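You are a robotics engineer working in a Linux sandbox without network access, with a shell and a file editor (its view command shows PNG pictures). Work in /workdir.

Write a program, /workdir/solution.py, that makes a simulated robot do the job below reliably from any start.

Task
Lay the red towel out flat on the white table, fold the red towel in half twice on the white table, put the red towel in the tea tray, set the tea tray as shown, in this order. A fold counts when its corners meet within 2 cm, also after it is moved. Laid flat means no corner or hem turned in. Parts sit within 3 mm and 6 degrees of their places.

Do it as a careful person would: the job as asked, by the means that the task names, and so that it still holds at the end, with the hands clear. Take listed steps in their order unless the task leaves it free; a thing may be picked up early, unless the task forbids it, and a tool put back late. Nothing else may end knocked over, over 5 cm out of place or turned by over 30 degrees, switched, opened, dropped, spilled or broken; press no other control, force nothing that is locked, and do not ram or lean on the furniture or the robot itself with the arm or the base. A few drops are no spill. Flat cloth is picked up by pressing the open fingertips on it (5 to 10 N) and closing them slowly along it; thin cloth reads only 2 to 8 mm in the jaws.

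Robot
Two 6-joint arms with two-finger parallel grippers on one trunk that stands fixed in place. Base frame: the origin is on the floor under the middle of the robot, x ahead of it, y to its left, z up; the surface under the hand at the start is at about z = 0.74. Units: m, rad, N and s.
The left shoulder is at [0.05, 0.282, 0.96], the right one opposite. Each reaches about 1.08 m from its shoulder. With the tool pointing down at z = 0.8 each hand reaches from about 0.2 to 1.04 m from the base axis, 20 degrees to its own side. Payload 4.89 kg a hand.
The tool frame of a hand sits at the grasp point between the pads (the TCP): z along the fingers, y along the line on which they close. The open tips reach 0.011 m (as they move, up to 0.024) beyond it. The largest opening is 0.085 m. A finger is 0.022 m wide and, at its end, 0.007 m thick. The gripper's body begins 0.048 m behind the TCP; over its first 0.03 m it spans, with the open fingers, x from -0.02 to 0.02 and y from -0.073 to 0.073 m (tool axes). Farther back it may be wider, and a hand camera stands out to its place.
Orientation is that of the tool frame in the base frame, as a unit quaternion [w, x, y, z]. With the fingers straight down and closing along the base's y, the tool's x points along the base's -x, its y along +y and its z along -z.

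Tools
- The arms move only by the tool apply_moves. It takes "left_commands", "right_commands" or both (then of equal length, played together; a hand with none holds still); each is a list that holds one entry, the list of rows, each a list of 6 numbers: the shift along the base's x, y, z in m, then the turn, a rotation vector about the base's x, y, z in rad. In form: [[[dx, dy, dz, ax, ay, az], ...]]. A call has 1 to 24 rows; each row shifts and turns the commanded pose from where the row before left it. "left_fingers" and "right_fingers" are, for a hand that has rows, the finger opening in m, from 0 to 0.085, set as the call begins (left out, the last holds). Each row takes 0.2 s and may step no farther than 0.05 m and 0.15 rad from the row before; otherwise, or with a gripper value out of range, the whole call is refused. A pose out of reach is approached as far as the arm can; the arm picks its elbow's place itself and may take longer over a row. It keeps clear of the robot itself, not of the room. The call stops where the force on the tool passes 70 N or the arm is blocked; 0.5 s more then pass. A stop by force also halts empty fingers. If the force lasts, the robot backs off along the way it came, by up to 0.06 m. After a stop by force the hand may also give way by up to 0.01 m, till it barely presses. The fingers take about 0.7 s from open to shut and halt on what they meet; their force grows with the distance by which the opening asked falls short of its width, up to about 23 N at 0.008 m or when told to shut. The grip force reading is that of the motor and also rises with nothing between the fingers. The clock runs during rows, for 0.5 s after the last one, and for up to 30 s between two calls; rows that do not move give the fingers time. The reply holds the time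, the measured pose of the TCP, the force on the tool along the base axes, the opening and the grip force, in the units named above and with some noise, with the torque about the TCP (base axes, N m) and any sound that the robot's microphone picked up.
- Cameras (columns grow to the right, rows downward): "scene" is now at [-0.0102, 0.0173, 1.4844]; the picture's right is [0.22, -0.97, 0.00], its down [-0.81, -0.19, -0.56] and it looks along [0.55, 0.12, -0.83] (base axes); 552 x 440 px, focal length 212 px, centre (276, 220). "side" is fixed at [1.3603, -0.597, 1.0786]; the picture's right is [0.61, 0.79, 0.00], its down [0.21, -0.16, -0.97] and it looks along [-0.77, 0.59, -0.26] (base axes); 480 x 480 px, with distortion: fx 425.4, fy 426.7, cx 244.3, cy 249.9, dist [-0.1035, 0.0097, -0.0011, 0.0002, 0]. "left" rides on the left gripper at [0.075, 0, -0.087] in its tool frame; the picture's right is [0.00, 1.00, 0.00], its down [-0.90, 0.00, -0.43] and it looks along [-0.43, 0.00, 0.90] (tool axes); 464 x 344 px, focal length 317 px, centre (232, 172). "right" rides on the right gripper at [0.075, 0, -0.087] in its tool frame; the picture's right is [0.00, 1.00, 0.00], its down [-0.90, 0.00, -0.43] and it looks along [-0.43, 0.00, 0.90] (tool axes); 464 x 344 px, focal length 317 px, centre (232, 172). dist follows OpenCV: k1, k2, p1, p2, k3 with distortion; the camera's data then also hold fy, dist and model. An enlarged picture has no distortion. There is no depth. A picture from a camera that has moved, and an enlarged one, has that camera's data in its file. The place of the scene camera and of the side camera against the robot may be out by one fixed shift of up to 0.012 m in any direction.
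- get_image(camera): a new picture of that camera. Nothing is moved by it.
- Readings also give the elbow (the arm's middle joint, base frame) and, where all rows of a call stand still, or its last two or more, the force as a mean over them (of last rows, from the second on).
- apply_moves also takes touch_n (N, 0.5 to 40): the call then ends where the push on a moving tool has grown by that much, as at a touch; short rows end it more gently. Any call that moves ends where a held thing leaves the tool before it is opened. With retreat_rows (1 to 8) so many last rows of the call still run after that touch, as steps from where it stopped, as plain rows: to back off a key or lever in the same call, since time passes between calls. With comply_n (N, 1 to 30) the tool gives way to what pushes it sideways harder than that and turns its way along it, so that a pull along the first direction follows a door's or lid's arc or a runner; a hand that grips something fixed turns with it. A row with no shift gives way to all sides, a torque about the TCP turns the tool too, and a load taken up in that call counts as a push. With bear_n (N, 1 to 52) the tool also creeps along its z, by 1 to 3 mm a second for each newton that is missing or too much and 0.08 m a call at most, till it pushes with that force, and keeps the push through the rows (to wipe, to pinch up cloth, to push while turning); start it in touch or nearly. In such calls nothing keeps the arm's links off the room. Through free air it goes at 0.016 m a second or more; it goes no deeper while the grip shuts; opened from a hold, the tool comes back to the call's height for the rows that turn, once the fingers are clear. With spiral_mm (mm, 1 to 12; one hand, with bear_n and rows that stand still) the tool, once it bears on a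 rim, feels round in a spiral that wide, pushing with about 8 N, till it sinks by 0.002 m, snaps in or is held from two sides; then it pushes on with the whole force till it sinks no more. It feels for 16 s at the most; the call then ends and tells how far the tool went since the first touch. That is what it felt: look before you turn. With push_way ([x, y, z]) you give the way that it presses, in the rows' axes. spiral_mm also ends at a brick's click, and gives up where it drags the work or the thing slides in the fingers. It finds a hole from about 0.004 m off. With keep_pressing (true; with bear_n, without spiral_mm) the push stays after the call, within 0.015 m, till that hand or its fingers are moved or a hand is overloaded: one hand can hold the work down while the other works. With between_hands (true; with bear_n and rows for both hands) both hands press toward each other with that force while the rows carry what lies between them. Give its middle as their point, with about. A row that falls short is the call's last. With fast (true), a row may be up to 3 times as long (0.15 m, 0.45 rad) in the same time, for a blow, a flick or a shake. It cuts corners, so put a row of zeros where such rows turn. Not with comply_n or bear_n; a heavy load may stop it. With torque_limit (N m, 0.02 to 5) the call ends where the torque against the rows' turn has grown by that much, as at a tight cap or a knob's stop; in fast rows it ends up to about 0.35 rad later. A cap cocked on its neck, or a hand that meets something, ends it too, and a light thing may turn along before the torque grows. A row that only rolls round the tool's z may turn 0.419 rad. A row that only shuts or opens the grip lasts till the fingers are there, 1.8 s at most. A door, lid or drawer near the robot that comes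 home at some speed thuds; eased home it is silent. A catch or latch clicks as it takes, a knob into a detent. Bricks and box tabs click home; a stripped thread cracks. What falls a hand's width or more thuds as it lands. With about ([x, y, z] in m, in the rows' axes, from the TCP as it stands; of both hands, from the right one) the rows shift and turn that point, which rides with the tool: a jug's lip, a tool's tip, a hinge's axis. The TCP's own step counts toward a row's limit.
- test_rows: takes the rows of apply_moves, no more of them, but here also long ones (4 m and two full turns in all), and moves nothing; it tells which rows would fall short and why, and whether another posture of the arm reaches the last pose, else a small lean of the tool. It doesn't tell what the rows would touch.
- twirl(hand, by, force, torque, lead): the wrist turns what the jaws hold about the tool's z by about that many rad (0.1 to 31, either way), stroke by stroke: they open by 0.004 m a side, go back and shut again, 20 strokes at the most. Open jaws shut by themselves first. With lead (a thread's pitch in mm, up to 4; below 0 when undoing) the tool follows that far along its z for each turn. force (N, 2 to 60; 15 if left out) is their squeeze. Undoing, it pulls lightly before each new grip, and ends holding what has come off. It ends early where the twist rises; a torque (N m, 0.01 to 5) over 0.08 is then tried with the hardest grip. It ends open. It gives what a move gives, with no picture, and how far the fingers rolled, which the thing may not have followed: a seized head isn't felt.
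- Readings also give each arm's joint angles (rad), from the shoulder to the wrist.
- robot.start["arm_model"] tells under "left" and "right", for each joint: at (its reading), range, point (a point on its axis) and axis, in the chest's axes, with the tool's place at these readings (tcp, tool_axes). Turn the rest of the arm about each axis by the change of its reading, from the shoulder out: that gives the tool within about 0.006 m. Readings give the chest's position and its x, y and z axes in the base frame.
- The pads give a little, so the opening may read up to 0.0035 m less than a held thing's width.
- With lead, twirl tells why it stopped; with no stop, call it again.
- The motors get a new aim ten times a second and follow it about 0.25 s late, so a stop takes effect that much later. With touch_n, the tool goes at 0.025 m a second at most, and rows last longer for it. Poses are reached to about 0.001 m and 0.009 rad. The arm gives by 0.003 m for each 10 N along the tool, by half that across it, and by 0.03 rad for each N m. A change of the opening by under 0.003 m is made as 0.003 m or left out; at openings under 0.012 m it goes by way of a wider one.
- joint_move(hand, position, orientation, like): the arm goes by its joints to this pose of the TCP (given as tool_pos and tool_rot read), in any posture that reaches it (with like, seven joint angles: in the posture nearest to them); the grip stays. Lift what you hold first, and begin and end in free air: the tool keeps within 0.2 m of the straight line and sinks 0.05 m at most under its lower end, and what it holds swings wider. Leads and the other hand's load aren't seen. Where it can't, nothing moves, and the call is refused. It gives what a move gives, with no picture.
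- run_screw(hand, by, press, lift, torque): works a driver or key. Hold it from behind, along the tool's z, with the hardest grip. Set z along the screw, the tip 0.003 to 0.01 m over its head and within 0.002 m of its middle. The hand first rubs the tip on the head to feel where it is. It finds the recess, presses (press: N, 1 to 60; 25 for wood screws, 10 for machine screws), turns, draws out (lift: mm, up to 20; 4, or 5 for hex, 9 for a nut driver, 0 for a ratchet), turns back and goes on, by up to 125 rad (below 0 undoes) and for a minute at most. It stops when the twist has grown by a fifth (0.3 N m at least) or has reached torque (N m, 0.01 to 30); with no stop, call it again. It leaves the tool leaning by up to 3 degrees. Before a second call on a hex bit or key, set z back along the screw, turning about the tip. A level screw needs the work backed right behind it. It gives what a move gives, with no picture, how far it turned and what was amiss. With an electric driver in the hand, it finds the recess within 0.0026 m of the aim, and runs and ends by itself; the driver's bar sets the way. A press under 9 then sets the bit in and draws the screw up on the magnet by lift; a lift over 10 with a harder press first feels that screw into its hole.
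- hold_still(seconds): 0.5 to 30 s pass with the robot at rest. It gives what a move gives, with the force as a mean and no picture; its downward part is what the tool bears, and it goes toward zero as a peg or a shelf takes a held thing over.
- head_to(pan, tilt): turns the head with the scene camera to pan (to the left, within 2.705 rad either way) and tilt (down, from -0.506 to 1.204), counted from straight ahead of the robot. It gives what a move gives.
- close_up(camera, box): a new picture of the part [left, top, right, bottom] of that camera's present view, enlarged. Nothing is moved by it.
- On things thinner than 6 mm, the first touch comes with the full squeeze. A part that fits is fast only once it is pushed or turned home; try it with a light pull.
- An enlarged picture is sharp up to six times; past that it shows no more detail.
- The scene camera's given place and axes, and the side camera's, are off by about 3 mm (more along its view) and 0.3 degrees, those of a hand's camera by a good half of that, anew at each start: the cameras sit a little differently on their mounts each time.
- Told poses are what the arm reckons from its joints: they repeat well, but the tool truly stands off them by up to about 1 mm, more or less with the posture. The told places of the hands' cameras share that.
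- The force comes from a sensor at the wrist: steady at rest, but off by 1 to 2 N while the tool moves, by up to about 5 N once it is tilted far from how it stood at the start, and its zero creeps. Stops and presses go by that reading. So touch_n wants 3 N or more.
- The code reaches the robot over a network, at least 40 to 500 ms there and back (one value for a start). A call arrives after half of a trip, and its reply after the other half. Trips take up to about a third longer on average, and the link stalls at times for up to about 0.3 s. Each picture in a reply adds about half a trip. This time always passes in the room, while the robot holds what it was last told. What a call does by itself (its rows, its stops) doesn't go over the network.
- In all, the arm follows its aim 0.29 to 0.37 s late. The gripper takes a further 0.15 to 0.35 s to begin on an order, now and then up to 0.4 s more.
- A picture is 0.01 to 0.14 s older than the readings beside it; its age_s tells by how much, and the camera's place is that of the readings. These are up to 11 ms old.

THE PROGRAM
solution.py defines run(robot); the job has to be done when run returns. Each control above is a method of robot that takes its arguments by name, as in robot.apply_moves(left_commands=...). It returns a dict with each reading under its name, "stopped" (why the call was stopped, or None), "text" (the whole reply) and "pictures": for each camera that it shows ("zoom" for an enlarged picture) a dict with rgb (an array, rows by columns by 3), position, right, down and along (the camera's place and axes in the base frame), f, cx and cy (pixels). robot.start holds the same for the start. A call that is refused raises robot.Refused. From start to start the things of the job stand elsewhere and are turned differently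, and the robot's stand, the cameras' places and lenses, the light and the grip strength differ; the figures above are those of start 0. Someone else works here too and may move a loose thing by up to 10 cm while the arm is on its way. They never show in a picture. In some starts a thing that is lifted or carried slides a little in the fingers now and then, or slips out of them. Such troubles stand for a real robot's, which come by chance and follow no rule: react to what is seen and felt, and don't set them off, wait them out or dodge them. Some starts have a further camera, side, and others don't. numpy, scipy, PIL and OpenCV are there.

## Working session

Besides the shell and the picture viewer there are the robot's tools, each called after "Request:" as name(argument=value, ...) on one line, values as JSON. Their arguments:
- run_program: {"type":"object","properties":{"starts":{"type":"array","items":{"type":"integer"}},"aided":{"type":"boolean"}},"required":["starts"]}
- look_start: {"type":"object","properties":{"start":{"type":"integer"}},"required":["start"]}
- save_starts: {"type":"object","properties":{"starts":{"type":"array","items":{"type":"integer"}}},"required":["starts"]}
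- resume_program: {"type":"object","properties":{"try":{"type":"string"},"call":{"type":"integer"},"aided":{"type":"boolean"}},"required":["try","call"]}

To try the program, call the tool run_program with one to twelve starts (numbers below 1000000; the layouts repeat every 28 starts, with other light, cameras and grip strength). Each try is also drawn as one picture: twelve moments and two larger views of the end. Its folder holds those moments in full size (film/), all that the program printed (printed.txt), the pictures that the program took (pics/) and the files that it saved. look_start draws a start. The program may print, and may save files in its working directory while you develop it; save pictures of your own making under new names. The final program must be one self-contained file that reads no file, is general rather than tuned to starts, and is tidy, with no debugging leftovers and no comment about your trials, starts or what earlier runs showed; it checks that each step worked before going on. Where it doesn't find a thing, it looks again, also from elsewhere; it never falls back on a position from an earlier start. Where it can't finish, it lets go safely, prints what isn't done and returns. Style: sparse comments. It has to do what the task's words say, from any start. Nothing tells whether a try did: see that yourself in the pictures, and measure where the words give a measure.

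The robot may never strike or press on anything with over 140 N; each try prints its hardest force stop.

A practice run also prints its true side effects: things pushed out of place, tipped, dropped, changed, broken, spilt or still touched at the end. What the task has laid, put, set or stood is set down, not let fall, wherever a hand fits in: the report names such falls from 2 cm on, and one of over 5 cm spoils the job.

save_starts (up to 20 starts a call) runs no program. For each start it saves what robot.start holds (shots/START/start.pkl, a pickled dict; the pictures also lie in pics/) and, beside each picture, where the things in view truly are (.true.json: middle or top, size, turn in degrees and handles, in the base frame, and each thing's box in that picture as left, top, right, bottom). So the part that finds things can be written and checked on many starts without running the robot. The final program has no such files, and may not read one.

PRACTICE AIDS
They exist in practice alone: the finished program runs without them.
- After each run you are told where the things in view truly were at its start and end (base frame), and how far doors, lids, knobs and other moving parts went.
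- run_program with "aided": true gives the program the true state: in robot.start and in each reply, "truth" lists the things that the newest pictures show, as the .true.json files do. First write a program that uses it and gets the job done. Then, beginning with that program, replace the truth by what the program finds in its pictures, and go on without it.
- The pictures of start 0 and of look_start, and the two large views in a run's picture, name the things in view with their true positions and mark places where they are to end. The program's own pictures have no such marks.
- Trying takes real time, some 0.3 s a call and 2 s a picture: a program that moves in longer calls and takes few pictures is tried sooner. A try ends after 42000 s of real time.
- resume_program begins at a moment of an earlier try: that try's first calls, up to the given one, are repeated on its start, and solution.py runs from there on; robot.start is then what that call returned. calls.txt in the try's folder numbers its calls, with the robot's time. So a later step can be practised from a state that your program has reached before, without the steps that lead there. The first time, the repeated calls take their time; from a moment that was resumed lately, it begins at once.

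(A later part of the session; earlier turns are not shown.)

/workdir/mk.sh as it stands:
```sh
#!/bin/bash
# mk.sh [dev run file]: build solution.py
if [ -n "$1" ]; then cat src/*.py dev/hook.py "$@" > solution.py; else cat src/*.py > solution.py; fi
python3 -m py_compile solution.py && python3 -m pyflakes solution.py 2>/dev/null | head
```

```bash
cd /workdir && cat src/e_fold.py src/g_run.py; cat dev/hook.py dev/r11.py dev/p.py dev/mi.py
```

```text
# ---------------------------------------------------------------- folding

JUT = 0.022  # how far the folded towel is pushed over the table's edge
CREASE = 0.042  # opening for pinching up the first crease
HEMWARD = 0.025  # the strip's end is held nearer to its loose hems, which sag more than its crease


def ends(frame):
    """The middles of a frame's right and left sides."""
    return (frame[0] + frame[1]) / 2, (frame[2] + frame[3]) / 2


class Folder(Towel):
    def close_view(self, at, height=0.44):
        """The outline of the folded towel, from straight above."""
        self.arms.travel({"left": PARKED, "right": viewpoint("right", at, height)}, 0.9, fingers=OPEN, rest=1)
        return Outline([self.arms.look("right")], CLOTH_Z + 0.002)

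    def look_again(self):
        self.let_go()
        shape = self.survey()
        return self.inspect(shape) if shape.area > 0.4 * LONG * SHORT else self.close_view(shape.middle)

    def fold_lengthwise(self, shape):
        """Pinch up both ends of the long middle line, and lay the two halves down as one."""
        arms = self.arms
        right, left = ends(shape.frame())
        half = dist(left, right) / 2 - 0.022

        def bar(middle, z, angle=np.pi / 2, tilt=0.0):
            return {hand: pose(middle + SIDE[hand] * half * heading(angle), z, angle - np.pi * (hand == "right"),
                               (tilt, 0.35 * (hand == "left"))) for hand in HANDS}

        def carry(steps, **options):
            self.carry({hand: [step[hand] for step in steps] for hand in HANDS}, 0.12, **options)

        spots = bar((left + right) / 2, CLOTH_Z, bearing(left - right))
        arms.travel({hand: shifted(p, z=0.1) for hand, p in spots.items()}, 0.88, fingers=CREASE)
        empty = dict(spots)
        for newtons in (8, 10, 10):
            if empty:
                for hand in self.pinch(empty, CREASE, newtons):
                    del empty[hand]
        if empty:
            raise Trouble("the crease could not be pinched")
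        length = (SHORT - CREASE) / 2
        end = np.array([NEAR + 0.045 + CREASE / 2, self.mid])
        path = drape(pose(end, CLOTH_Z + 0.013), -X, length, 0.06)
        top = CLOTH_Z + length + 0.03
        carry([{hand: shifted(p, z=top - CLOTH_Z) for hand, p in spots.items()}, bar(path[0][:2], top, tilt=0.3)], rest=4)
        carry([bar(p[:2], p[2], tilt=tilt) for p, tilt in zip(path, np.linspace(0.3, 0.5, len(path)))])
        arms.grip(HANDS, 0.02, 3)
        arms.shift(HANDS, -0.035 * X, 0.05, speed=0.1)
        return self.inspect(self.close_view(end + 0.5 * length * X))

    def push(self, start, by):
        """Press on the folded towel with open fingers and move it along the table."""
        arms = self.arms
        arms.travel({"left": PARKED, "right": shifted(start, z=0.02)}, 0.86, fingers=OPEN)
        arms.feel("right", shifted(start, z=-0.012), 3)
        arms.grip(["right"], OPEN, 3, bear_n=4)
        count = int(np.linalg.norm(by) / 0.008) + 1
        arms.play({"right": [[*(by / count), 0, 0, 0, 0]] * count}, bear_n=4)
        arms.shift(["right"], z=0.08)

    def slide_out(self, shape, length):
        """Slide the towel till its right end juts over the table's edge."""
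        for slack in (0.004, 0.004, 0.007, 0.01, 0.013):
            right, left = ends(shape.frame())
            by = (self.edge - JUT + length - left[1]) * Y
            if abs(by[1]) < slack:
                return shape
            spot = pose((right[0], self.edge + 0.035 - min(by[1], 0.0)), CLOTH_Z - 0.008, np.pi / 2)
            self.push(spot, by)
            shape = self.close_view(shape.middle + by)
        raise Trouble("the towel does not slide to the table's edge")

    def back_off(self):
        """Let go of the jutting end and bring the hand up."""
        here = self.arms.pose("right")
        self.arms.grip(["right"], 0.05, 3)
        self.arms.move({"right": [shifted(here, -0.06 * Y), pose(here[:2] - 0.1 * Y, 0.9, 0.0, (0, 0.8))]})

    def take_end(self, shape, length, aside=0.0):
        """Take the right end by its faces; tells where the fingertips are, and the place across from them."""
        arms = self.arms
        for _ in range(3):
            shape = self.slide_out(shape, length)
            right, left = ends(shape.frame() + aside * X)
            way = unit(left - right)
            at = right + way * (self.edge - 0.003 - right[1]) / way[1]
            yaw = bearing(way) - np.pi / 2
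            jaws = pose(at, TABLE_Z + 0.003, yaw, 1.4 * way)
            arms.move({"right": [pose(at - 0.1 * way, 0.9, yaw, 0.8 * way), shifted(jaws, -0.08 * way)]}, fingers=0.07)
            arms.move({"right": jaws}, 0.08)
            arms.grip(["right"], 0.0, 5)
            if arms.width("right") > HELD:
                return at, left
            self.back_off()
            shape = self.close_view(shape.middle)
        raise Trouble("the towel's end could not be taken")

    def left_end(self, near):
        """The middle of the strip's left end and the way it points, as the left hand sees them."""
        self.arms.move({"left": viewpoint("left", near, 0.3, -0.8)}, rest=1)
        mask = Outline([self.arms.look("left")], CLOTH_Z + 0.002).mask
        frame = Shape(mask & (TOP.y > TOP.y[mask.any(0)].max() - 0.11), "towel").frame()
        return ends(frame)[1], unit(left_of(frame[2] - frame[3]) + ends(frame)[1] - ends(frame)[0])

    def fold_crosswise(self, shape):
        """Take the strip's right end, draw the strip to the edge and lay that end on the other."""
        arms = self.arms
        length = dist(*ends(shape.frame()))
        at, end = self.take_end(shape, length, HEMWARD)
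        clamped, way = length - dist(at, end), unit(end - at)
        end = end - way * (end[1] - self.edge - length / 2 - 0.035)

        def over(back, up, lean):
            return pose(end - back * way, CLOTH_Z + up, bearing(way) - np.pi / 2, lean * way)

        free, half, last = length - clamped, length / 2, clamped + 0.009
        self.carry({"right": [over(free, 0.02, 1.35), over(free - 0.04, 0.07, 0.9), over(free - 0.12, 0.14, 0.4)]}, 0.1)
        end, way = self.left_end(end)
        end = end + HEMWARD * X
        self.park_left()
        self.carry({"right": [over(half, half - clamped - 0.01, -0.1), over(0.15, 0.12, -0.6),
                              over(last + 0.04, 0.06, -0.8), over(last, 0.035, -0.8)]}, 0.1)
        self.carry({"right": over(last, 0.012, -0.8)}, 0.06)
        arms.grip(["right"], 0.022, 3)
        arms.shift(["right"], 0.05 * way, 0.055, speed=0.08)
        return self.close_view(end - way * half / 2)

    def hang(self, shape):
        """Take the folded towel by its fold and lift it till it hangs; tells where it lay along x."""
        x = self.take_end(shape, LONG / 2)[0][0]
        self.carry({"right": [pose((x, self.edge + out), TABLE_Z + up, 0.0, (0, lean)) for out, up, lean in
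                              ((0.0, 0.03, 1.3), (0.03, 0.1, 1.0), (0.09, 0.17, 0.5), (0.14, 0.26, 0.0))]}, 0.12)
        return x

    def settle(self, shape):
        """Let tucked corners fall out by hanging the folded towel, and lay it back."""
        x = self.hang(shape)
        path = drape(pose((x, self.edge - 0.003), CLOTH_Z + 0.003), -Y, LONG / 2 - JUT, 0.1)
        self.carry({"right": shifted(path[0], z=0.025)}, rest=4)
        self.carry({"right": [p + pose((0, 0), 0, lean=tilt * Y)
                              for p, tilt in zip(path, np.linspace(0.0, 1.4, len(path)))]}, 0.1)
        self.back_off()
        return self.close_view(np.array([x, self.edge + LONG / 4 - JUT]))

    def put_in(self, shape, middle, angle, floor):
        """Lay the folded towel in the tray, whose long way is at an angle."""
        arms = self.arms
        self.hang(shape)
        length, way = LONG / 2 - JUT, heading(angle)
        top = floor + length + 0.05
        path = drape(pose(middle + (LONG / 4 - JUT) * way, floor + 0.014, angle + np.pi / 2), way, length, 0.07)
        self.carry({"right": shifted(path[0], z=top - path[0][2])}, 0.15, rest=4)
        self.carry({"right": [p + pose((0, 0), 0, lean=-tilt * way)
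                              for p, tilt in zip(path, np.linspace(0.0, 0.7, len(path)))]}, 0.1)
        arms.grip(["right"], 0.022, 3)
        arms.shift(["right"], 0.05 * way, 0.055, speed=0.08)

    def is_folded(self, shape, length, slack=0.016):
        """Whether the layers lie so truly on each other that the outline has the size of one."""
        frame = shape.frame()
        more = sides(frame)
        more = np.roll(more, int(more[0] > more[1])) - np.tile((SHORT / 2, length), 2)
        return -0.02 < more.min() and more.max() < np.min(slack) and all(shape.dents(frame) < slack)

    def fold_again(self, shape):
        """The second fold, shaken out where corners may be tucked in."""
        shape = self.fold_crosswise(shape)
        if not self.is_folded(shape, LONG / 2) and self.is_folded(shape, LONG / 2, 0.05):
            return self.settle(shape)
        return shape


# ---------------------------------------------------------------- the job

STEPS = ["lay the towel flat", "fold it once", "fold it again", "put it in the tray", "set the tray"]


def stow_towel(towel, tea, done):
    """Flatten, fold and put in the towel. A step that fails is tried again if the one before still holds."""

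    def put_in(shape):
        tea.take_stock()
        bay, way = tea.on_tray(TOWEL_BAY), wrap(2 * tea.angle) / 2
        towel.put_in(towel.close_view(shape.middle), bay + 0.008 * heading(way), way, TRAY_FLOOR + 0.002)
        return towel.close_view(bay)

    actions = [None, towel.fold_lengthwise, towel.fold_again, put_in]
    results = [towel.is_flat,
               lambda shape: towel.is_folded(shape, LONG, (0.016, 0.011, 0.011, 0.016)),
               lambda shape: towel.is_folded(shape, LONG / 2) and shape.middle[0] > NEAR,
               lambda shape: towel.is_folded(shape, LONG / 2) and tea.contains(shape.rim)]
    for _ in range(20):
        if not done:
            shape = towel.lay_flat()
            done.append(STEPS[0])
        step = len(done)
        try:
            shape = actions[step](shape)
        except Trouble as trouble:
            print("Looking again:", trouble)
            shape = None
            with suppress(Trouble):
                shape = towel.look_again()
        if shape and results[step](shape):
            done.append(STEPS[step])
        elif not (shape and results[step - 1](shape)):
            print("Starting over, as this failed:", STEPS[step])
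            done.clear()
        if len(done) == len(results):
            return
    raise Trouble("the towel does not stay folded")


def run(robot):
    arms, done = Arms(robot), []
    towel = Folder(arms)
    try:
        towel.survey()
        tea = TeaSet(arms, towel.edge)
        stow_towel(towel, tea, done)
        tea.set_tray()
        done.append(STEPS[-1])
    except Trouble as trouble:
        print("Stopped:", trouble)
        with suppress(Trouble):
            towel.let_go()
        with suppress(Trouble):
            arms.move({hand: shifted(arms.pose(hand), z=max(0.0, 1.0 - arms.pose(hand)[2])) for hand in HANDS},
                      fingers=OPEN)
    print("Not done: " + ", ".join(STEPS[len(done):]) if len(done) < len(STEPS) else "Done.")


# ======== development hook
from scipy import optimize
import time as _t, pickle as _pk, functools as _ft, traceback as _tb
_LOG=open('log.txt','w'); _T0=_t.time(); _S={'n':0,'truth':None,'calls':0,'depth':0}
def log(*a): print('[%4d c%d t%d]'%(_t.time()-_T0,_S['calls'],_S.get('time',0)),*a,file=_LOG,flush=True)
def _f(v):
    if isinstance(v,Corner): return 'C(%.3f,%.3f in%.2f a%d s%d)'%(*v.at,bearing(v.inward),np.degrees(v.angle),v.side)
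    if isinstance(v,Shape): return 'O(%.3f)'%(v.area/0.135)
    if isinstance(v,dict): return '{'+', '.join('%s:%s'%(str(k)[0],_f(x)) for k,x in v.items())+'}'
    if isinstance(v,np.ndarray): return str(np.round(v,3).tolist()) if v.size<13 else 'arr'
    if isinstance(v,(list,tuple)): return '['+', '.join(_f(x) for x in v)+']'
    if isinstance(v,float): return '%.4g'%v
    return str(v)[:60]
def _towel():
    for t in _S['truth'] or []:
        if t['name']=='red towel': return t
def _tt(t):
    c=np.array(t['own_corners']); d=np.linalg.norm(c-np.roll(c,-1,0),axis=1)
    return 'TRUE %s sides %s top %s open %s'%(t['own_corners'],(d*1000).astype(int).tolist(),t['top_z'],t['lies_open'])
_call=Arms.call
def _c(self,tool,**a):
    r=_call(self,tool,**a); _S['calls']+=1; _S['time']=self.now['time']; _S['arms']=self
    if r.get('truth'): _S['truth']=r['truth']
    if r.get('stopped') and 'as much as was asked' not in r['stopped']: log('   stop:',r['stopped'][:110])
    return r
Arms.call=_c
def _wrap(cls,name,args=True,truth=False,width=False,side=False):
    f=getattr(cls,name)
    @_ft.wraps(f)
    def w(self,*a,**k):
        if args: log('>',name,*[_f(x) for x in a])
        try: r=f(self,*a,**k)
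        except Trouble as e:
            log('!',name,e); raise
        arms=_S.get('arms')
        if side and SIDECAM and 'side' in arms.robot.start.get('pictures',{'side':1}):
            try: arms.call('get_image',camera='side')
            except Trouble: pass
        t=_towel()
        if r is not None or truth or width:
            log('<',name,_f(r) if r is not None else '', 'w %.4f %.4f'%(arms.width('left'),arms.width('right')) if width else '', _tt(t) if truth and t else '')
        return r
    setattr(cls,name,w)
SIDECAM=False
_oi=Outline.__init__
def _o(self,*a,**k):
    _oi(self,*a,**k)
    P=TOP.points(CLOTH_Z)[::2,::2]; im=np.zeros(P.shape,np.uint8)
    for v in self.views:
        s=v.sees(P); im[s]=np.clip(v.sample(v.rgb,P)[s][:,::-1],0,255)
    im[tuple((self.cells//2).T)]=(0,255,0)
    c=lambda p:tuple(int(round(a)) for a in ((np.array(p[:2])-TOP.low)/TOP.step/2)[::-1])
    t=_towel()
    for i,m in enumerate(t['own_corners'] if t else []): cv2.circle(im,c(m),3,[(0,0,0),(255,0,0),(255,0,255),(0,200,255)][i],-1)
    x0=0.22 if self.middle[0]<0.6 else 0.6
    (a,b),(d,e)=c((x0,-0.38)),c((x0+0.5,0.28)); im=np.ascontiguousarray(im[b:e,a:d][::-1,::-1])
    cv2.putText(im,'c%d v%d %.2f/%s'%(_S['calls'],len(self.views),self.area/0.135,t and t['lies_open']),(3,14),0,0.45,(0,255,255),1)
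    _S['n']+=1; cv2.imwrite('o_%03d_%s.png'%(_S['n'],len(self.views)),im)
Outline.__init__=_o
for _n in ('survey','inspect','left_view'): _wrap(Towel,_n,args=False,truth=True)
for _n in ('open_out','brush','hand_over'): _wrap(Towel,_n)
_wrap(Towel,'pinch',width=True); _wrap(Towel,'stretch',args=False,width=True)
_wrap(Towel,'best_hem',args=False); _wrap(Towel,'lay_diagonal')
_ins=Towel.inspect
def _ins2(self,shape):
    shape=_ins(self,shape); fr=shape.frame(); t=_towel()
    if shape.area>0.6*LONG*SHORT: log('ST',(sides(fr)*1000).round().astype(int).tolist(),(shape.dents(fr)*1000).astype(int).tolist(),_depths(shape),'FLAT' if self.is_flat(shape,STRAIGHT) else 'G' if self.near_hem_is_straight(shape) else 'b')
    return shape
Towel.inspect=_ins2
_la=Towel.lay_away; _lt=Towel.lay_toward
def _la2(self,c,s,**k): log('LAY','far' if c['left'].side<0 else 'over'); return _la(self,c,s,**k)
def _lt2(self,c,s): log('LAY near'); return _lt(self,c,s)
Towel.lay_away=_la2; Towel.lay_toward=_lt2
def _depths(shape):
    w=_towel()
    if not w: return ''
    c=np.array(w['own_corners']); fr=shape.frame()
    ins=cv2.distanceTransform(shape.mask.astype(np.uint8),cv2.DIST_L2,5)
    _,idx=optimize.linear_sum_assignment(np.linalg.norm(fr[:,None]-c[None,:,:2],axis=2))
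    c=c[idx]
    return 'in %s z %s d %s'%(TOP.at(ins,c[:,:2]).round().astype(int).tolist(),((c[:,2]-0.74)*1000).round().astype(int).tolist(),(sides(c)*1000).astype(int).tolist())
def _corn():
    w=_towel()
    if not w: return ''
    c=np.array(w['own_corners']); D=np.linalg.norm(c[:,None]-c[None],axis=2)
    return 'top %s '%w['top_z']+'D '+' '.join('%d'%(1000*D[i,j]) for i,j in((0,3),(1,2),(0,1),(2,3),(0,2),(1,3)))
def said(label,shape):
    fr=shape.frame(); log(label,'at',_f(fr[0]),'sides',_f((sides(fr)*1000).round()),'dents',_f(shape.dents(fr)*1000//1),_corn(),_cs())
def peek(t,label='',side=True):
    a=t.arms
    if side and 'side' in SIDES: a.call('get_image',camera='side')
    else: a.call('get_image',camera='right')
    w=_towel()
    if w:
        c=np.array(w['own_corners']); D=np.linalg.norm(c[:,None]-c[None],axis=2)
        log('PEEK',label,'w %.4f %.4f'%(a.width('left'),a.width('right')),w['own_corners'],'top',w['top_z'],'d03 %d d12 %d d01 %d d23 %d d02 %d d13 %d'%tuple(1000*D[i,j] for i,j in((0,3),(1,2),(0,1),(2,3),(0,2),(1,3))))
SIDES=['side']
def C(t,label,cam='right'):
    t.arms.call('get_image',camera=cam); c=np.array(_towel()['own_corners'])
    log('%-10s'%label,'w %.4f %.4f'%(t.arms.width('left'),t.arms.width('right')),' '.join('(%d,%d,%d)'%tuple(np.round((p-[0,0,0.74])*1000)) for p in c),'top',_towel()['top_z'])
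    return c
def _cs():
    w=_towel()
    return ' '.join('(%d,%d,%d)'%tuple(np.round((np.array(p)-[0,0,0.74])*1000)) for p in w['own_corners']) if w else ''
def zoom(t,p,half,name):
    a=t.arms; v=View(a.call('get_image',camera='side')['pictures']['side']); u=v.project(np.array([p]))[0]
    r=a.call('close_up',camera='side',box=[int(u[0]-half),int(u[1]-half),int(u[0]+half),int(u[1]+half)])
    _S['n']+=1; cv2.imwrite('z_%03d_%s.png'%(_S['n'],name),cv2.resize(np.asarray(r['pictures']['zoom']['rgb'])[...,::-1],(250,250),interpolation=cv2.INTER_AREA))
def _near(kind,at):
    c=[t for t in _S['truth'] or [] if kind.name in t['name']]
    if not c: return ''
    t=min(c,key=lambda t:dist(t['centre'][:2],at)); return 'err(%.1f,%.1f) z%.3f t%s'%(*(1000*(at-t['centre'][:2])),t['foot_top_z'][0],t['tilt'])
if 'TeaSet' in globals():
    _pk0=peak
    def peak(s,g):
        r=_pk0(s,g); _S['sc']=_S.get('sc',[])+[round(float(r[1]),2)]; return r
    _pp=TeaSet.pinpoint
    def _pp2(self,kind,at,base,yaw):
        try: r=_pp(self,kind,at,base,yaw)
        except Trouble as e: log('! pin',e,_S['sc'][-1],_near(kind,at)); raise
        log('pin',kind.name,'(%.4f,%.4f) moved %.1f yaw %.1f sc'%(*r,1000*dist(r,at),yaw),_S['sc'][-1],_near(kind,r)); return r
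    TeaSet.pinpoint=_pp2
    _sv=TeaSet.survey
    def _sv2(self,*a):
        _S['sc']=[]
        try: _sv(self,*a)
        except Trouble as e: log('! TEA survey',e); raise
        log('TEA tray',_f(self.middle),'%.3f'%self.angle,''.join(t.kind.name.split()[1][0] for t in self.things),_S['sc'][-len(self.things):],'tray %.2f'%max(_S['sc'][:42]),_f(self.fallen))
        log('   ',[_near(t.kind,t.at) for t in self.things])
    TeaSet.survey=_sv2
    _sd=TeaSet.set_down
    def _sd2(self,kind,at,base,rim,yaw):
        r=_sd(self,kind,at,base,rim,yaw); a=self.arms; p=a.pose('right')
        log('down',r,'lack %.1f off %s'%(1000*(p[2]-kind.hold-base),_f((1000*(p[:2]-at)).round(1))),'F',_f(a.force('right')),'w',a.width('right'),'g',a.now['right_grasp_force']); return r
    TeaSet.set_down=_sd2
    _si=TeaSet.sight
    def _si2(self,kind,at,base,yaw):
        low=self.arms.pose('right')[2]<0.845
        try: r=_si(self,kind,at,base,yaw)
        except Trouble as e: log('! sight',e,_S['sc'][-1]); raise
        if low: log('   low look',_S['sc'][-1],'off %.1f'%(1000*dist(r,at)))
        return r
    TeaSet.sight=_si2
    _wrap(TeaSet,'take_fallen',width=True); _wrap(TeaSet,'stand_up')
    _wrap(TeaSet,'bring',args=False); _wrap(TeaSet,'pick',args=False,width=True)
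    _call1=Arms.call
    def _c1(self,tool,**a):
        r=_call1(self,tool,**a)
        if 'spiral_mm' in a: log('SPIRAL',r['stopped'],r['text'][:200].replace('\n',' '))
        return r
    Arms.call=_c1
_lg=Towel.let_go
def _lg2(self):
    if any(HELD<self.arms.width(h)<0.016 for h in HANDS): log('> let_go')
    return _lg(self)
Towel.let_go=_lg2
_wrap(Towel,'grab_anywhere',args=False,width=True); _wrap(Towel,'take_lowest',args=False,width=True)
_lt0=lowest_tip
def lowest_tip(views,at):
    r=_lt0(views,at); w=_towel()
    if w:
        c=np.array(w['own_corners']); k=np.linalg.norm((c-r)*[1,1,2],axis=1).argmin()
        log('TIP','abcd'[k],'off',((r-[*at,HOIST])*1000).round().astype(int).tolist(),'err',((r-c[k])*1000).round().astype(int).tolist(),'z',((c[:,2]-HOIST)*1000).round().astype(int).tolist())
    return r
def _stage(name,label):
    f=getattr(Folder,name)
    def w(self,*a,**k):
        try: r=f(self,*a,**k)
        except Trouble as e: log('!',label,e); raise
        if r is not None: said(label,r)
        return r
    setattr(Folder,name,w)
_stage('fold_lengthwise','FOLD1'); _stage('fold_crosswise','FOLD2'); _stage('put_in','PUT'); _stage('settle','SETTLED')
_cv=Folder.close_view
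def _cv2(self,at,*a):
    r=_cv(self,at,*a)
    if at[0]<0.6: said('IN',r)
    return r
Folder.close_view=_cv2
_wrap(Folder,'back_off',args=False)
_c0=Arms.call
CAP=10000
def _cap(self,tool,**a):
    if _S['calls']>=CAP: log('CAP'); raise SystemExit
    return _c0(self,tool,**a)
Arms.call=_cap
_run0=run
def run(robot):
    try: _run0(robot)
    except SystemExit: pass
    log('END')
CAP=650
import sys,re,glob,numpy as np,os
for d in sorted(glob.glob('runs/'+sys.argv[1])):
    if not os.path.exists(d+'/log.txt'): continue
    out=[]; c=None; last=''
    for l in open(d+'/log.txt'):
        m=re.search(r'TRUE (\[\[.*\]\])',l)
        if m: c=np.array(eval(m[1]))
        m=re.search(r'LAY (\w)|> (o)pen_out|> (b)rush \S+ (\d)|(HEAP \d+ \w)',l)
        if m: out.append('OPEN' if m[2] else 'B'+m[4] if m[3] else (m[1] or m[5]).upper()); last=out[-1]
        m=re.search(r'(FOLD\d|SETTLED|IN) at.* D (.*?) \(',l)
        if m: D=list(map(int,m[2].split())); out.append('%s=%d'%(m[1],max(D[2:4]) if m[1]=='FOLD1' else max(D)))
        m=re.search(r'TIP (\w) off (\[.*?\]) err (\[.*?\])',l)
        if m: out.append('%s%d~%d'%(m[1],-eval(m[2])[2],np.linalg.norm(eval(m[3]))))
        m=re.search(r'< take_lowest \S+ w ([\d.]+) ([\d.]+)',l)
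        if m: out[-1]+=':%d/%d'%(round(float(m[1])*1e4),round(float(m[2])*1e4))
        m=re.search(r'< stretch ([\d.]+)',l)
        if m: out.append('s%d'%(float(m[1])*1000))
        m=re.search(r'< survey O\(([\d.]+)\)',l)
        if m and out: out.append('=%d'%(float(m[1])*100))
        if 'left the tool' in l and 'stop:' in l: out.append('DROP')
        if '> let_go' in l: out.append('letgo')
        if 'grab_anywhere' in l: out.append('any')
        m=re.search(r'c(\d+) t(\d+)\] END',l)
        if m: out.append('c%s t%s'%m.groups())
        m=re.search(r'ST (\[.*?\]) (\[.*?\]) in (\[.*?\]) z (\[.*?\])',l)
        if m:
            dents,z=eval(m[2]),eval(m[4])
            o=np.argsort(np.arctan2(*(c[:,:2]-c[:,:2].mean(0)).T[::-1]))
            ks=range(4) if last[:1] in 'NB' else (0,3)
            out.append('('+' '.join('%s%d/%d'%('abcd'[o[k]],dents[k],z[k]) if dents[k]>=8 or z[k]>8 else 'abcd'[o[k]] for k in ks)+')')
    print(d.split('start')[1],' '.join(out))
```

```bash
cd /workdir && cat src/f_tea.py
```

```text
# ---------------------------------------------------------------- seeing the tea set

TRAY, TRAY_FLOOR, TRAY_TOP = 0.29, TABLE_Z + 0.004, TABLE_Z + 0.024
# circle: height and radius of its plainest edge; hold: the fingertips' height on it; seated: its foot's z in place
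Kind = namedtuple("Kind", "name circle radius tall hold seated")
Thing = namedtuple("Thing", "kind at")
HOLDER = Kind("glass holder", (0.028, 0.0227), 0.024, 0.03, 0.010, TRAY_FLOOR)
GLASS = Kind("tea glass", (0.079, 0.024), 0.025, 0.08, 0.05, TRAY_FLOOR + 0.005)
SHAKER = Kind("sugar shaker", (0.047, 0.025), 0.028, 0.064, 0.019, TRAY_FLOOR)
FALLEN = Kind("fallen glass", None, 0.045, 0.05, 0.008, None)
RING = Kind("ring", (0.008, 0.027), 0.029, 0.01, None, TRAY_FLOOR)
WIDE_RING = RING._replace(circle=(0.008, 0.031))
COUNT = {HOLDER: 3, GLASS: 3, SHAKER: 1}
RINGS = np.array([[-0.105, 0.101], [-0.04, 0.101], [0.025, 0.101], [0.099, 0.101]])  # from the tray's middle
TOWEL_BAY = np.array([0.0, -0.043])


def stencil(size, grid):
    """Offsets from the middle cell of a patch of the grid."""
    reach = int(size / grid.step)
    return np.moveaxis(np.mgrid[-reach:reach + 1, -reach:reach + 1], 0, -1) * grid.step


def likeness(views, kind, grid, base):
    """For each cell, how well the edges in the views run along the circle of a thing standing there."""
    height, radius = kind.circle
    points = grid.points(base + height)
    edges, count = 0.0, 0.0
    for view in views:
        image = np.sqrt(view.sample(view.rgb, points) + 20)
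        gx, gy = (ndimage.gaussian_filter(image, (0.8, 0.8, 0), order=o) for o in ((1, 0, 0), (0, 1, 0)))
        sees = ndimage.binary_erosion(view.sees(points), iterations=3)
        edges = edges + sees * ((gx + 1j * gy) ** 2).sum(2) / ((gx ** 2 + gy ** 2).sum(2) + 0.015)
        count = count + sees
    offsets = stencil(radius + 0.004, grid) @ [1, 1j]
    ring = np.exp(-((abs(offsets) - radius) / grid.step) ** 2)
    kernel = ring / ring.sum() * np.exp(-2j * np.angle(offsets))
    return signal.fftconvolve(edges / np.maximum(count, min(2, len(views))), kernel, "same").real


def peak(score, grid):
    """The place and the value of a score's summit."""
    top = np.array(np.unravel_index(score.argmax(), score.shape))
    low = np.maximum(top - 3, 0)
    patch = score[low[0]:top[0] + 4, low[1]:top[1] + 4]
    return grid.place(low + ndimage.center_of_mass(np.maximum(patch - score.max() + 0.15, 0))), float(score.max())


def golden(r, g, b):
    return (g - b > 0.28 * (r + 20)) & (g > 0.6 * r)


def teal(r, g, b):
    return np.minimum(g, b) > 1.3 * r + 6


def crimson(r, g, b):
    return (r > 1.4 * np.maximum(g, b) + 8) & (g < 1.3 * b + 10)


def pale_blue(r, g, b):
    return (np.minimum(g, b) > 1.02 * r + 1) & (g < 1.3 * r)


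def share(views, grid, z, colour):
    """For each cell, the share of the views that see it in a colour."""
    points = grid.points(z)
    sees = [view.sees(points) for view in views]
    hits = [seen & colour(*np.moveaxis(view.sample(view.rgb, points), 2, 0)) for view, seen in zip(views, sees)]
    return (np.sum(hits, 0) / np.maximum(np.sum(sees, 0), 1)).astype(np.float32)


def beyond_tray(offsets, angle):
    """How far outside the tray's rim places lie, given from its middle."""
    return abs(offsets @ turn(z=angle)[:2, :2]).max(-1) - TRAY / 2


def find_tray(views, grid):
    """The middle of the golden square and the bearing of one of its sides."""
    gold = share(views, grid, TRAY_TOP - 0.003, golden)

    def fit(angle):
        out = beyond_tray(stencil(0.75 * TRAY, grid), angle)
        band = -np.sign(out) * (abs(out) < 0.008)
        return *peak(signal.fftconvolve(gold, 2 * band / abs(band).sum(), "same"), grid), angle

    angle = max(map(fit, np.linspace(-0.8, 0.8, 33)), key=lambda f: f[1])[2]
    middle, score, angle = max(map(fit, angle + np.linspace(-0.04, 0.04, 9)), key=lambda f: f[1])
    if score < 0.25:
        raise Trouble("the tray is not in sight")
    return middle, angle


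def find_things(views, grid, middle, angle):
    cells = grid.points(0)[..., :2]
    on_tray = beyond_tray(cells - middle, angle) < 0
    scores = {kind: np.where(on_tray, likeness(views, kind, grid, kind.seated), likeness(views, kind, grid, TABLE_Z))
              for kind in (GLASS, SHAKER, HOLDER)}
    scores[SHAKER] += np.minimum(cv2.blur(share(views, grid, TABLE_Z + 0.03, teal), (61, 61)), 0.05) * 6 - 0.25
    scores[HOLDER] -= 0.5 * cv2.blur(share(views, grid, TABLE_Z + 0.03, golden), (31, 31))
    things = []
    for kind, score in scores.items():
        for _ in range(COUNT[kind]):
            for other in things:
                score[np.linalg.norm(cells - other.at, axis=2) < 0.04] = 0
            if score.max() > 0.52:
                things.append(Thing(kind, peak(score, grid)[0]))
    return things


def find_fallen(views, grid):
    """The red band of a glass that lies on its side and the bearing of its rim, if there is one."""
    band, body, rim = (share(views, grid, TABLE_Z + 0.035, colour) for colour in (crimson, pale_blue, golden))

    def fit(angle):
        along, across = np.moveaxis(stencil(0.06, grid) @ turn(z=angle)[:2, :2], 2, 0)

        def mean(image, middle, half):
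            part = (abs(across) < 0.014) & (abs(along + middle) < half)
            return np.maximum(signal.fftconvolve(image, part / part.sum(), "same"), 0)

        score = np.cbrt(mean(band, 0, 0.003) * mean(body, -0.026, 0.018) * mean(body, 0.015, 0.007))
        return *peak(score * (0.8 + 0.2 * mean(rim, 0.029, 0.003)), grid), angle

    at, score, angle = max(map(fit, np.arange(-np.pi, np.pi, 0.1)), key=lambda f: f[1])
    return (at, angle) if score > 0.4 else None


# ---------------------------------------------------------------- setting the tray

Job = namedtuple("Job", "kind ring seat")
JOBS = [Job(HOLDER, k, RING) for k in range(3)] + [Job(GLASS, k, HOLDER) for k in range(3)] + [Job(SHAKER, 3, WIDE_RING)]
OVER_ALL = TABLE_Z + 0.11
ALOFT = pose((0.7, 0.3), 1.4, lean=(0.8, 0))  # the left upper arm upright, out of the right wrist's way


def off_line(point, a, b):
    along = np.clip((point - a) @ (b - a) / max(dist(a, b) ** 2, 1e-9), 0, 1)
    return dist(point, a + along * (b - a))


class TeaSet:
    """The right hand's work at the tray."""

    def __init__(self, arms, edge):
        self.arms, self.edge = arms, edge
        self.middle = self.angle = None
        self.things, self.fallen = [], None
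        self.bias = np.zeros(2)  # of the hand camera, at yaw 0
        self.done = []

    def on_tray(self, offset, angle=None):
        return self.middle + turn(z=self.angle if angle is None else angle)[:2, :2] @ offset

    def floor(self, at):
        return TRAY_FLOOR if beyond_tray(at - self.middle, self.angle) < 0 else TABLE_Z

    def contains(self, places):
        return self.middle is not None and beyond_tray(places - self.middle, self.angle).max() < 0

    def in_place(self, job):
        """Whether the last survey shows the part at its ring; a glass hides its holder."""
        return any(dist(t.at, self.on_tray(RINGS[job.ring])) < 0.012 for t in self.things
                   if t.kind == job.kind or (t.kind, job.kind) == (GLASS, HOLDER))

    def survey(self, aside=0.0):
        """Find the tray and the parts in views along the parts' row and over the tray."""
        arms, views = self.arms, []
        arms.travel({"left": ALOFT}, 0.9, fingers=OPEN)
        row = [(x + aside, 0.45, 0.99 + abs(aside)) for x in np.linspace(0.66, 0.3, 5)]
        for x, y, z in row + [(x, 0.3, 1.03) for x in ((0.38, 0.56, 0.7) if aside else (0.38,))]:
            arms.travel({"right": pose((x, self.edge + y), z, -1.35, (0, 0.12))}, 0.95, fingers=OPEN, rest=1)
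            views.append(arms.look("right"))
        coarse = Grid((0.15, self.edge - 0.05), (0.85, self.edge + 0.58), 0.002)
        self.middle, angle = find_tray(views, coarse)
        grid = Grid((0.2, self.edge), (0.8, self.edge + 0.58), 0.001)
        angles = wrap(angle + np.arange(4) * np.pi / 2)
        if self.angle is None:
            rings = ndimage.maximum_filter(likeness(views, RING, grid, TRAY_FLOOR), 21)
            self.angle = max(angles, key=lambda a: grid.at(rings, [self.on_tray(r, a) for r in RINGS[:3]]).sum())
        self.angle = min(angles, key=lambda a: abs(wrap(a - self.angle)))
        fallen = find_fallen(views, coarse)
        self.things = [t for t in find_things(views, grid, self.middle, self.angle)
                       if not fallen or dist(t.at, fallen[0]) > 0.035]
        self.fallen = fallen if sum(t.kind == GLASS for t in self.things) < COUNT[GLASS] else None
        self.done = [job for job in self.done if self.in_place(job)]

    def take_stock(self):
        """Survey, and again from elsewhere while something is missing."""
        for aside in (0.0, 0.045, -0.02):
            try:
                self.survey(aside)
            except Trouble as trouble:
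                print("Looking again:", trouble)
                continue
            if self.fallen or len(self.things) + sum(job.kind == GLASS for job in self.done) >= len(JOBS):
                return
        if self.middle is None:
            raise Trouble("the tray is not in sight")

    def sight(self, kind, at, base, yaw):
        """The exact middle of a thing that is under the hand."""
        grid = Grid(at - 0.06, at + 0.06, 0.001)
        views = [self.arms.look("right")]
        score = likeness(views, kind, grid, base)
        if kind is SHAKER:
            # Its body, seen past the lid, makes a second circle.
            score -= 3 * cv2.blur(share(views, grid, base + kind.circle[0], teal), (33, 33))
        found, score = peak(score * (np.linalg.norm(grid.points(0)[..., :2] - at, axis=2) < 0.024), grid)
        if score < 0.42:
            raise Trouble(f"the {kind.name} is not where it was")
        return found - turn(z=yaw)[:2, :2] @ self.bias

    def pinpoint(self, kind, at, base, yaw):
        for _ in range(2):
            self.arms.travel({"right": pose(at, max(OVER_ALL, base + kind.tall + 0.055), yaw)}, OVER_ALL,
                             fingers=OPEN, rest=2)
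            at, before = self.sight(kind, at, base, yaw), at
            if dist(at, before) < 0.012:
                break
        return at

    def calibrate(self):
        """Find the hand camera's error from two opposite looks at one ring."""
        back, front = (self.pinpoint(RING, self.on_tray(RINGS[2]), TRAY_FLOOR, yaw) for yaw in (np.pi, 0.0))
        if dist(back, front) > 0.016:
            raise Trouble("two looks at a ring disagree")
        self.bias += (front - back) / 2

    def roomy_yaw(self, kind, at, base):
        """The yaw at which the fingers around a part keep clearest of its neighbours."""

        def room(yaw):
            least = 0.012
            for other in self.things:
                rise = TABLE_Z + other.kind.tall + 0.005 - base - kind.hold
                if rise > 0 and dist(other.at, at) > 0.02:
                    hand = np.interp(rise, (0.02, 0.045, 0.07), (0.012, 0.018, 0.022)), \
                        kind.radius + np.interp(rise, (0.02, 0.045, 0.07), (0.018, 0.036, 0.046))
                    beyond = abs((other.at - at) @ turn(z=yaw)[:2, :2]) - hand
                    least = min(least, np.linalg.norm(np.maximum(beyond, 0)) - other.kind.radius)
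            return least - 0.002 * abs(yaw - 0.2 * (at[0] < 0.3))

        return max(np.arange(-0.6, 2.6, 0.1), key=room)

    def carry_height(self, kind, start, via, goal):
        """The least height of a part's foot on a way between two places."""
        height = TRAY_TOP + 0.02
        for other in self.things:
            gap = min(off_line(other.at, start, via), off_line(other.at, via, goal)) - other.kind.radius
            top = TABLE_Z + other.kind.tall + 0.008
            if dist(other.at, start) > 0.02 and gap < 0.08:
                height = max(height, top + 0.008 if gap < kind.radius + 0.012 else top - kind.hold - 0.01)
        return height

    def holding(self, kind):
        least, most = (0.028, 0.052) if kind is FALLEN else (2 * kind.radius - 0.008, 2 * kind.radius + 0.004)
        if not least < self.arms.width("right") < most:
            raise Trouble(f"the {kind.name} is not in the fingers")

    def close_on(self, kind, grasp):
        arms = self.arms
        if arms.feel("right", grasp, 5):
            if arms.pose("right")[2] > grasp[2] + 0.012:
                raise Trouble(f"the fingers met something at the {kind.name}")
            arms.shift(["right"], z=0.002)
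        arms.grip(["right"], 0.0, 4)
        self.holding(kind)

    def pick(self, part):
        arms, kind, base = self.arms, part.kind, self.floor(part.at)
        if any(dist(part.at, self.on_tray(ring)) < 0.012 for ring in RINGS):
            base = kind.seated
        yaw = self.roomy_yaw(kind, part.at, base)
        at = self.pinpoint(kind, part.at, base, yaw)
        arms.move({"right": pose(at, OVER_ALL - 0.018, yaw)}, 0.15, fingers=2 * kind.radius + 0.014)
        low = pose(at, base + kind.tall + 0.012, yaw)
        if arms.pose("right")[2] > low[2] + 0.005 and arms.feel("right", low, 5):
            raise Trouble(f"the fingers met something over the {kind.name}")
        if dist(self.sight(kind, at, base, yaw), at) > 0.005:
            raise Trouble(f"the {kind.name} has moved")
        self.close_on(kind, pose(at, base + kind.hold, yaw))
        self.things = [t for t in self.things if t is not part]
        return at

    def set_down(self, kind, at, base, rim, yaw):
        """Lower the held part till it stands; tells whether it got past a rim."""
        arms = self.arms

        def past_rim():
            return arms.pose("right")[2] - kind.hold < rim - 0.005

        arms.move({"right": pose(at, rim + kind.hold + 0.012, yaw)}, 0.1, rest=1)
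        self.holding(kind)
        arms.feel("right", pose(at, base + kind.hold - 0.012, yaw), 4, 0.012)
        if rim > base and not past_rim():
            arms.grip(["right"], None, 4, bear_n=8, spiral_mm=4)
        return past_rim()

    def open_hand(self):
        arms = self.arms
        arms.grip(["right"], min(arms.width("right") + 0.011, OPEN), 3)
        arms.move({"right": shifted(arms.pose("right"), z=0.03)}, 0.08)

    def let_go(self):
        """Open the hand, first lowering what it still grips till that stands."""
        arms, here = self.arms, self.arms.pose("right")
        if arms.width("right") > 0.02 and arms.now["right_grasp_force"] > 8:
            arms.feel("right", pose(here, self.floor(here[:2]) + 0.004, here[3], here[4:]), 4)
        self.open_hand()

    def release(self, kind, at):
        self.open_hand()
        self.things.append(Thing(kind, at))
        return self.things[-1]

    def carry(self, kind, start, goal, yaw):
        """Bring the held part over a place, going round tall things rather than over them."""
        here = self.arms.pose("right")
        vias = [(start + goal) / 2] + [np.array([goal[0], y]) for y in np.linspace(goal[1], start[1], 5)[1:]]
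        via = min(vias, key=lambda via: self.carry_height(kind, start, via, goal))
        z = self.carry_height(kind, start, via, goal) + kind.hold
        self.arms.move({"right": [pose(here, z, here[3]), pose(via, z, (here[3] + yaw) / 2), pose(goal, z, yaw)]}, 0.12)
        self.holding(kind)

    def take_fallen(self, at, angle):
        """Grip a lying glass at its waist; tells whether its rim is on the camera's side."""
        arms = self.arms
        pan = arm_span("right", pose(at, OVER_ALL))[1]

        def facing(rim_side):
            return pan + np.clip(wrap(angle + np.pi * rim_side - pan), -2.85, 2.85)

        rim_side = at[1] - 0.11 * np.sin(facing(True)) < self.edge + 0.54
        for z in (OVER_ALL + 0.02, OVER_ALL - 0.015):
            arms.travel({"right": pose(at, z, facing(rim_side))}, z, fingers=OPEN, rest=2)
            found = find_fallen([arms.look("right")], Grid(at - 0.1, at + 0.1, 0.002))
            if not found:
                raise Trouble("the fallen glass is not where it was")
            at, angle = found
        waist = at - 0.012 * heading(angle)
        arms.move({"right": pose(waist, OVER_ALL - 0.02, facing(rim_side))}, 0.1, fingers=0.058)
        self.close_on(FALLEN, pose(waist, self.floor(waist) + FALLEN.hold, facing(rim_side)))
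        return rim_side

    def stand_up(self):
        """Carry the fallen glass to the table's edge and stand it there with the hand level."""
        arms = self.arms
        spot = np.array([max(0.7, self.middle[0] + 0.28), self.edge + 0.065])
        if not self.take_fallen(*self.fallen):
            self.carry(FALLEN, arms.pose("right")[:2], spot + 0.1 * Y, np.pi)
            self.set_down(FALLEN, spot + 0.1 * Y, TABLE_Z, TABLE_Z, np.pi)
            self.open_hand()
            self.take_fallen(spot + 0.1 * Y, np.pi)
        self.carry(FALLEN, arms.pose("right")[:2], spot, -np.pi / 2)
        level = pose(spot, TABLE_Z + 0.036, -np.pi / 2, (0, 1.52))
        arms.move({"right": [pose(spot, TABLE_Z + 0.07, -np.pi / 2, (0, 0.6)), shifted(level, z=0.025)]}, 0.1, rest=2)
        self.holding(FALLEN)
        arms.feel("right", shifted(level, z=-0.012), 3, 0.012)
        arms.grip(["right"], 0.07, 4)
        arms.move({"right": [shifted(level, -0.07 * Y), pose(spot - 0.07 * Y, 0.92, -np.pi / 2, (0, 0.7)),
                             pose(spot, 0.92, -np.pi / 2)]}, 0.12)
        self.things.append(Thing(GLASS, spot - 0.014 * Y))

    def set_aside(self, kind, start):
        """Stand the held part on a free patch of the table."""
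        spots = [np.array([x, self.edge + 0.42]) for x in np.arange(0.3, 0.7, 0.02)]
        spot = max(spots, key=lambda at: min([0.1, beyond_tray(at - self.middle, self.angle) + 0.04]
                                             + [dist(at, t.at) for t in self.things]) - 0.01 * dist(at, start))
        yaw = self.roomy_yaw(kind, spot, TABLE_Z)
        self.carry(kind, start, spot, yaw)
        self.set_down(kind, spot, TABLE_Z, TABLE_Z, yaw)
        return self.release(kind, spot)

    def bring(self, job):
        kind, seat = job.kind, self.on_tray(RINGS[job.ring])
        taken = [self.on_tray(RINGS[other.ring]) for other in self.done if other.kind == kind]
        free = [t for t in self.things if t.kind == kind and all(dist(t.at, at) > 0.02 for at in taken)]
        if not free:
            raise Trouble(f"no {kind.name} is in sight")
        part = min(free, key=lambda t: dist(t.at, seat) + 2 * abs(t.at[1] - seat[1]))
        if dist(part.at, seat) < 0.05:
            part = self.set_aside(kind, self.pick(part))
        yaw = wrap(2 * self.angle) / 2
        seat = self.pinpoint(job.seat, seat, TRAY_FLOOR, yaw)
        for allowed in (0.0018, 0.0025, 0.003):
            self.carry(kind, self.pick(part), seat, yaw)
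            if not self.set_down(kind, seat, kind.seated, TRAY_FLOOR + job.seat.tall, yaw):
                self.set_aside(kind, seat)
                raise Trouble(f"the {kind.name} did not go into its place")
            part = self.release(kind, seat)
            miss = self.pinpoint(kind, seat, kind.seated, yaw) - seat
            if np.linalg.norm(miss) < 0.003:
                self.bias[1] += 0.5 * miss @ left_of(heading(yaw))
            if np.linalg.norm(miss) < allowed:
                return
        raise Trouble(f"the {kind.name} is off its place")

    def set_tray(self):
        """Bring the parts that are not in place, till a survey shows them all there."""
        for _ in range(8):
            self.take_stock()
            if len(self.done) == len(JOBS):
                return
            try:
                if not self.bias.any():
                    self.calibrate()
                if self.fallen:
                    self.stand_up()
                for job in JOBS:
                    if job not in self.done:
                        self.bring(job)
                        self.done.append(job)
            except Trouble as trouble:
                print("Trying again:", trouble)
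                self.let_go()
        raise Trouble("these are not in place: " + ", ".join(job.kind.name for job in JOBS if job not in self.done))
```

```bash
cd /workdir && cp -r src dev/src_112 2>/dev/null; ./mk.sh dev/r11.py dev/p.py && echo built && ls runs | tail -3
```

```text
built
112_start213
112_start220
112_start221
```

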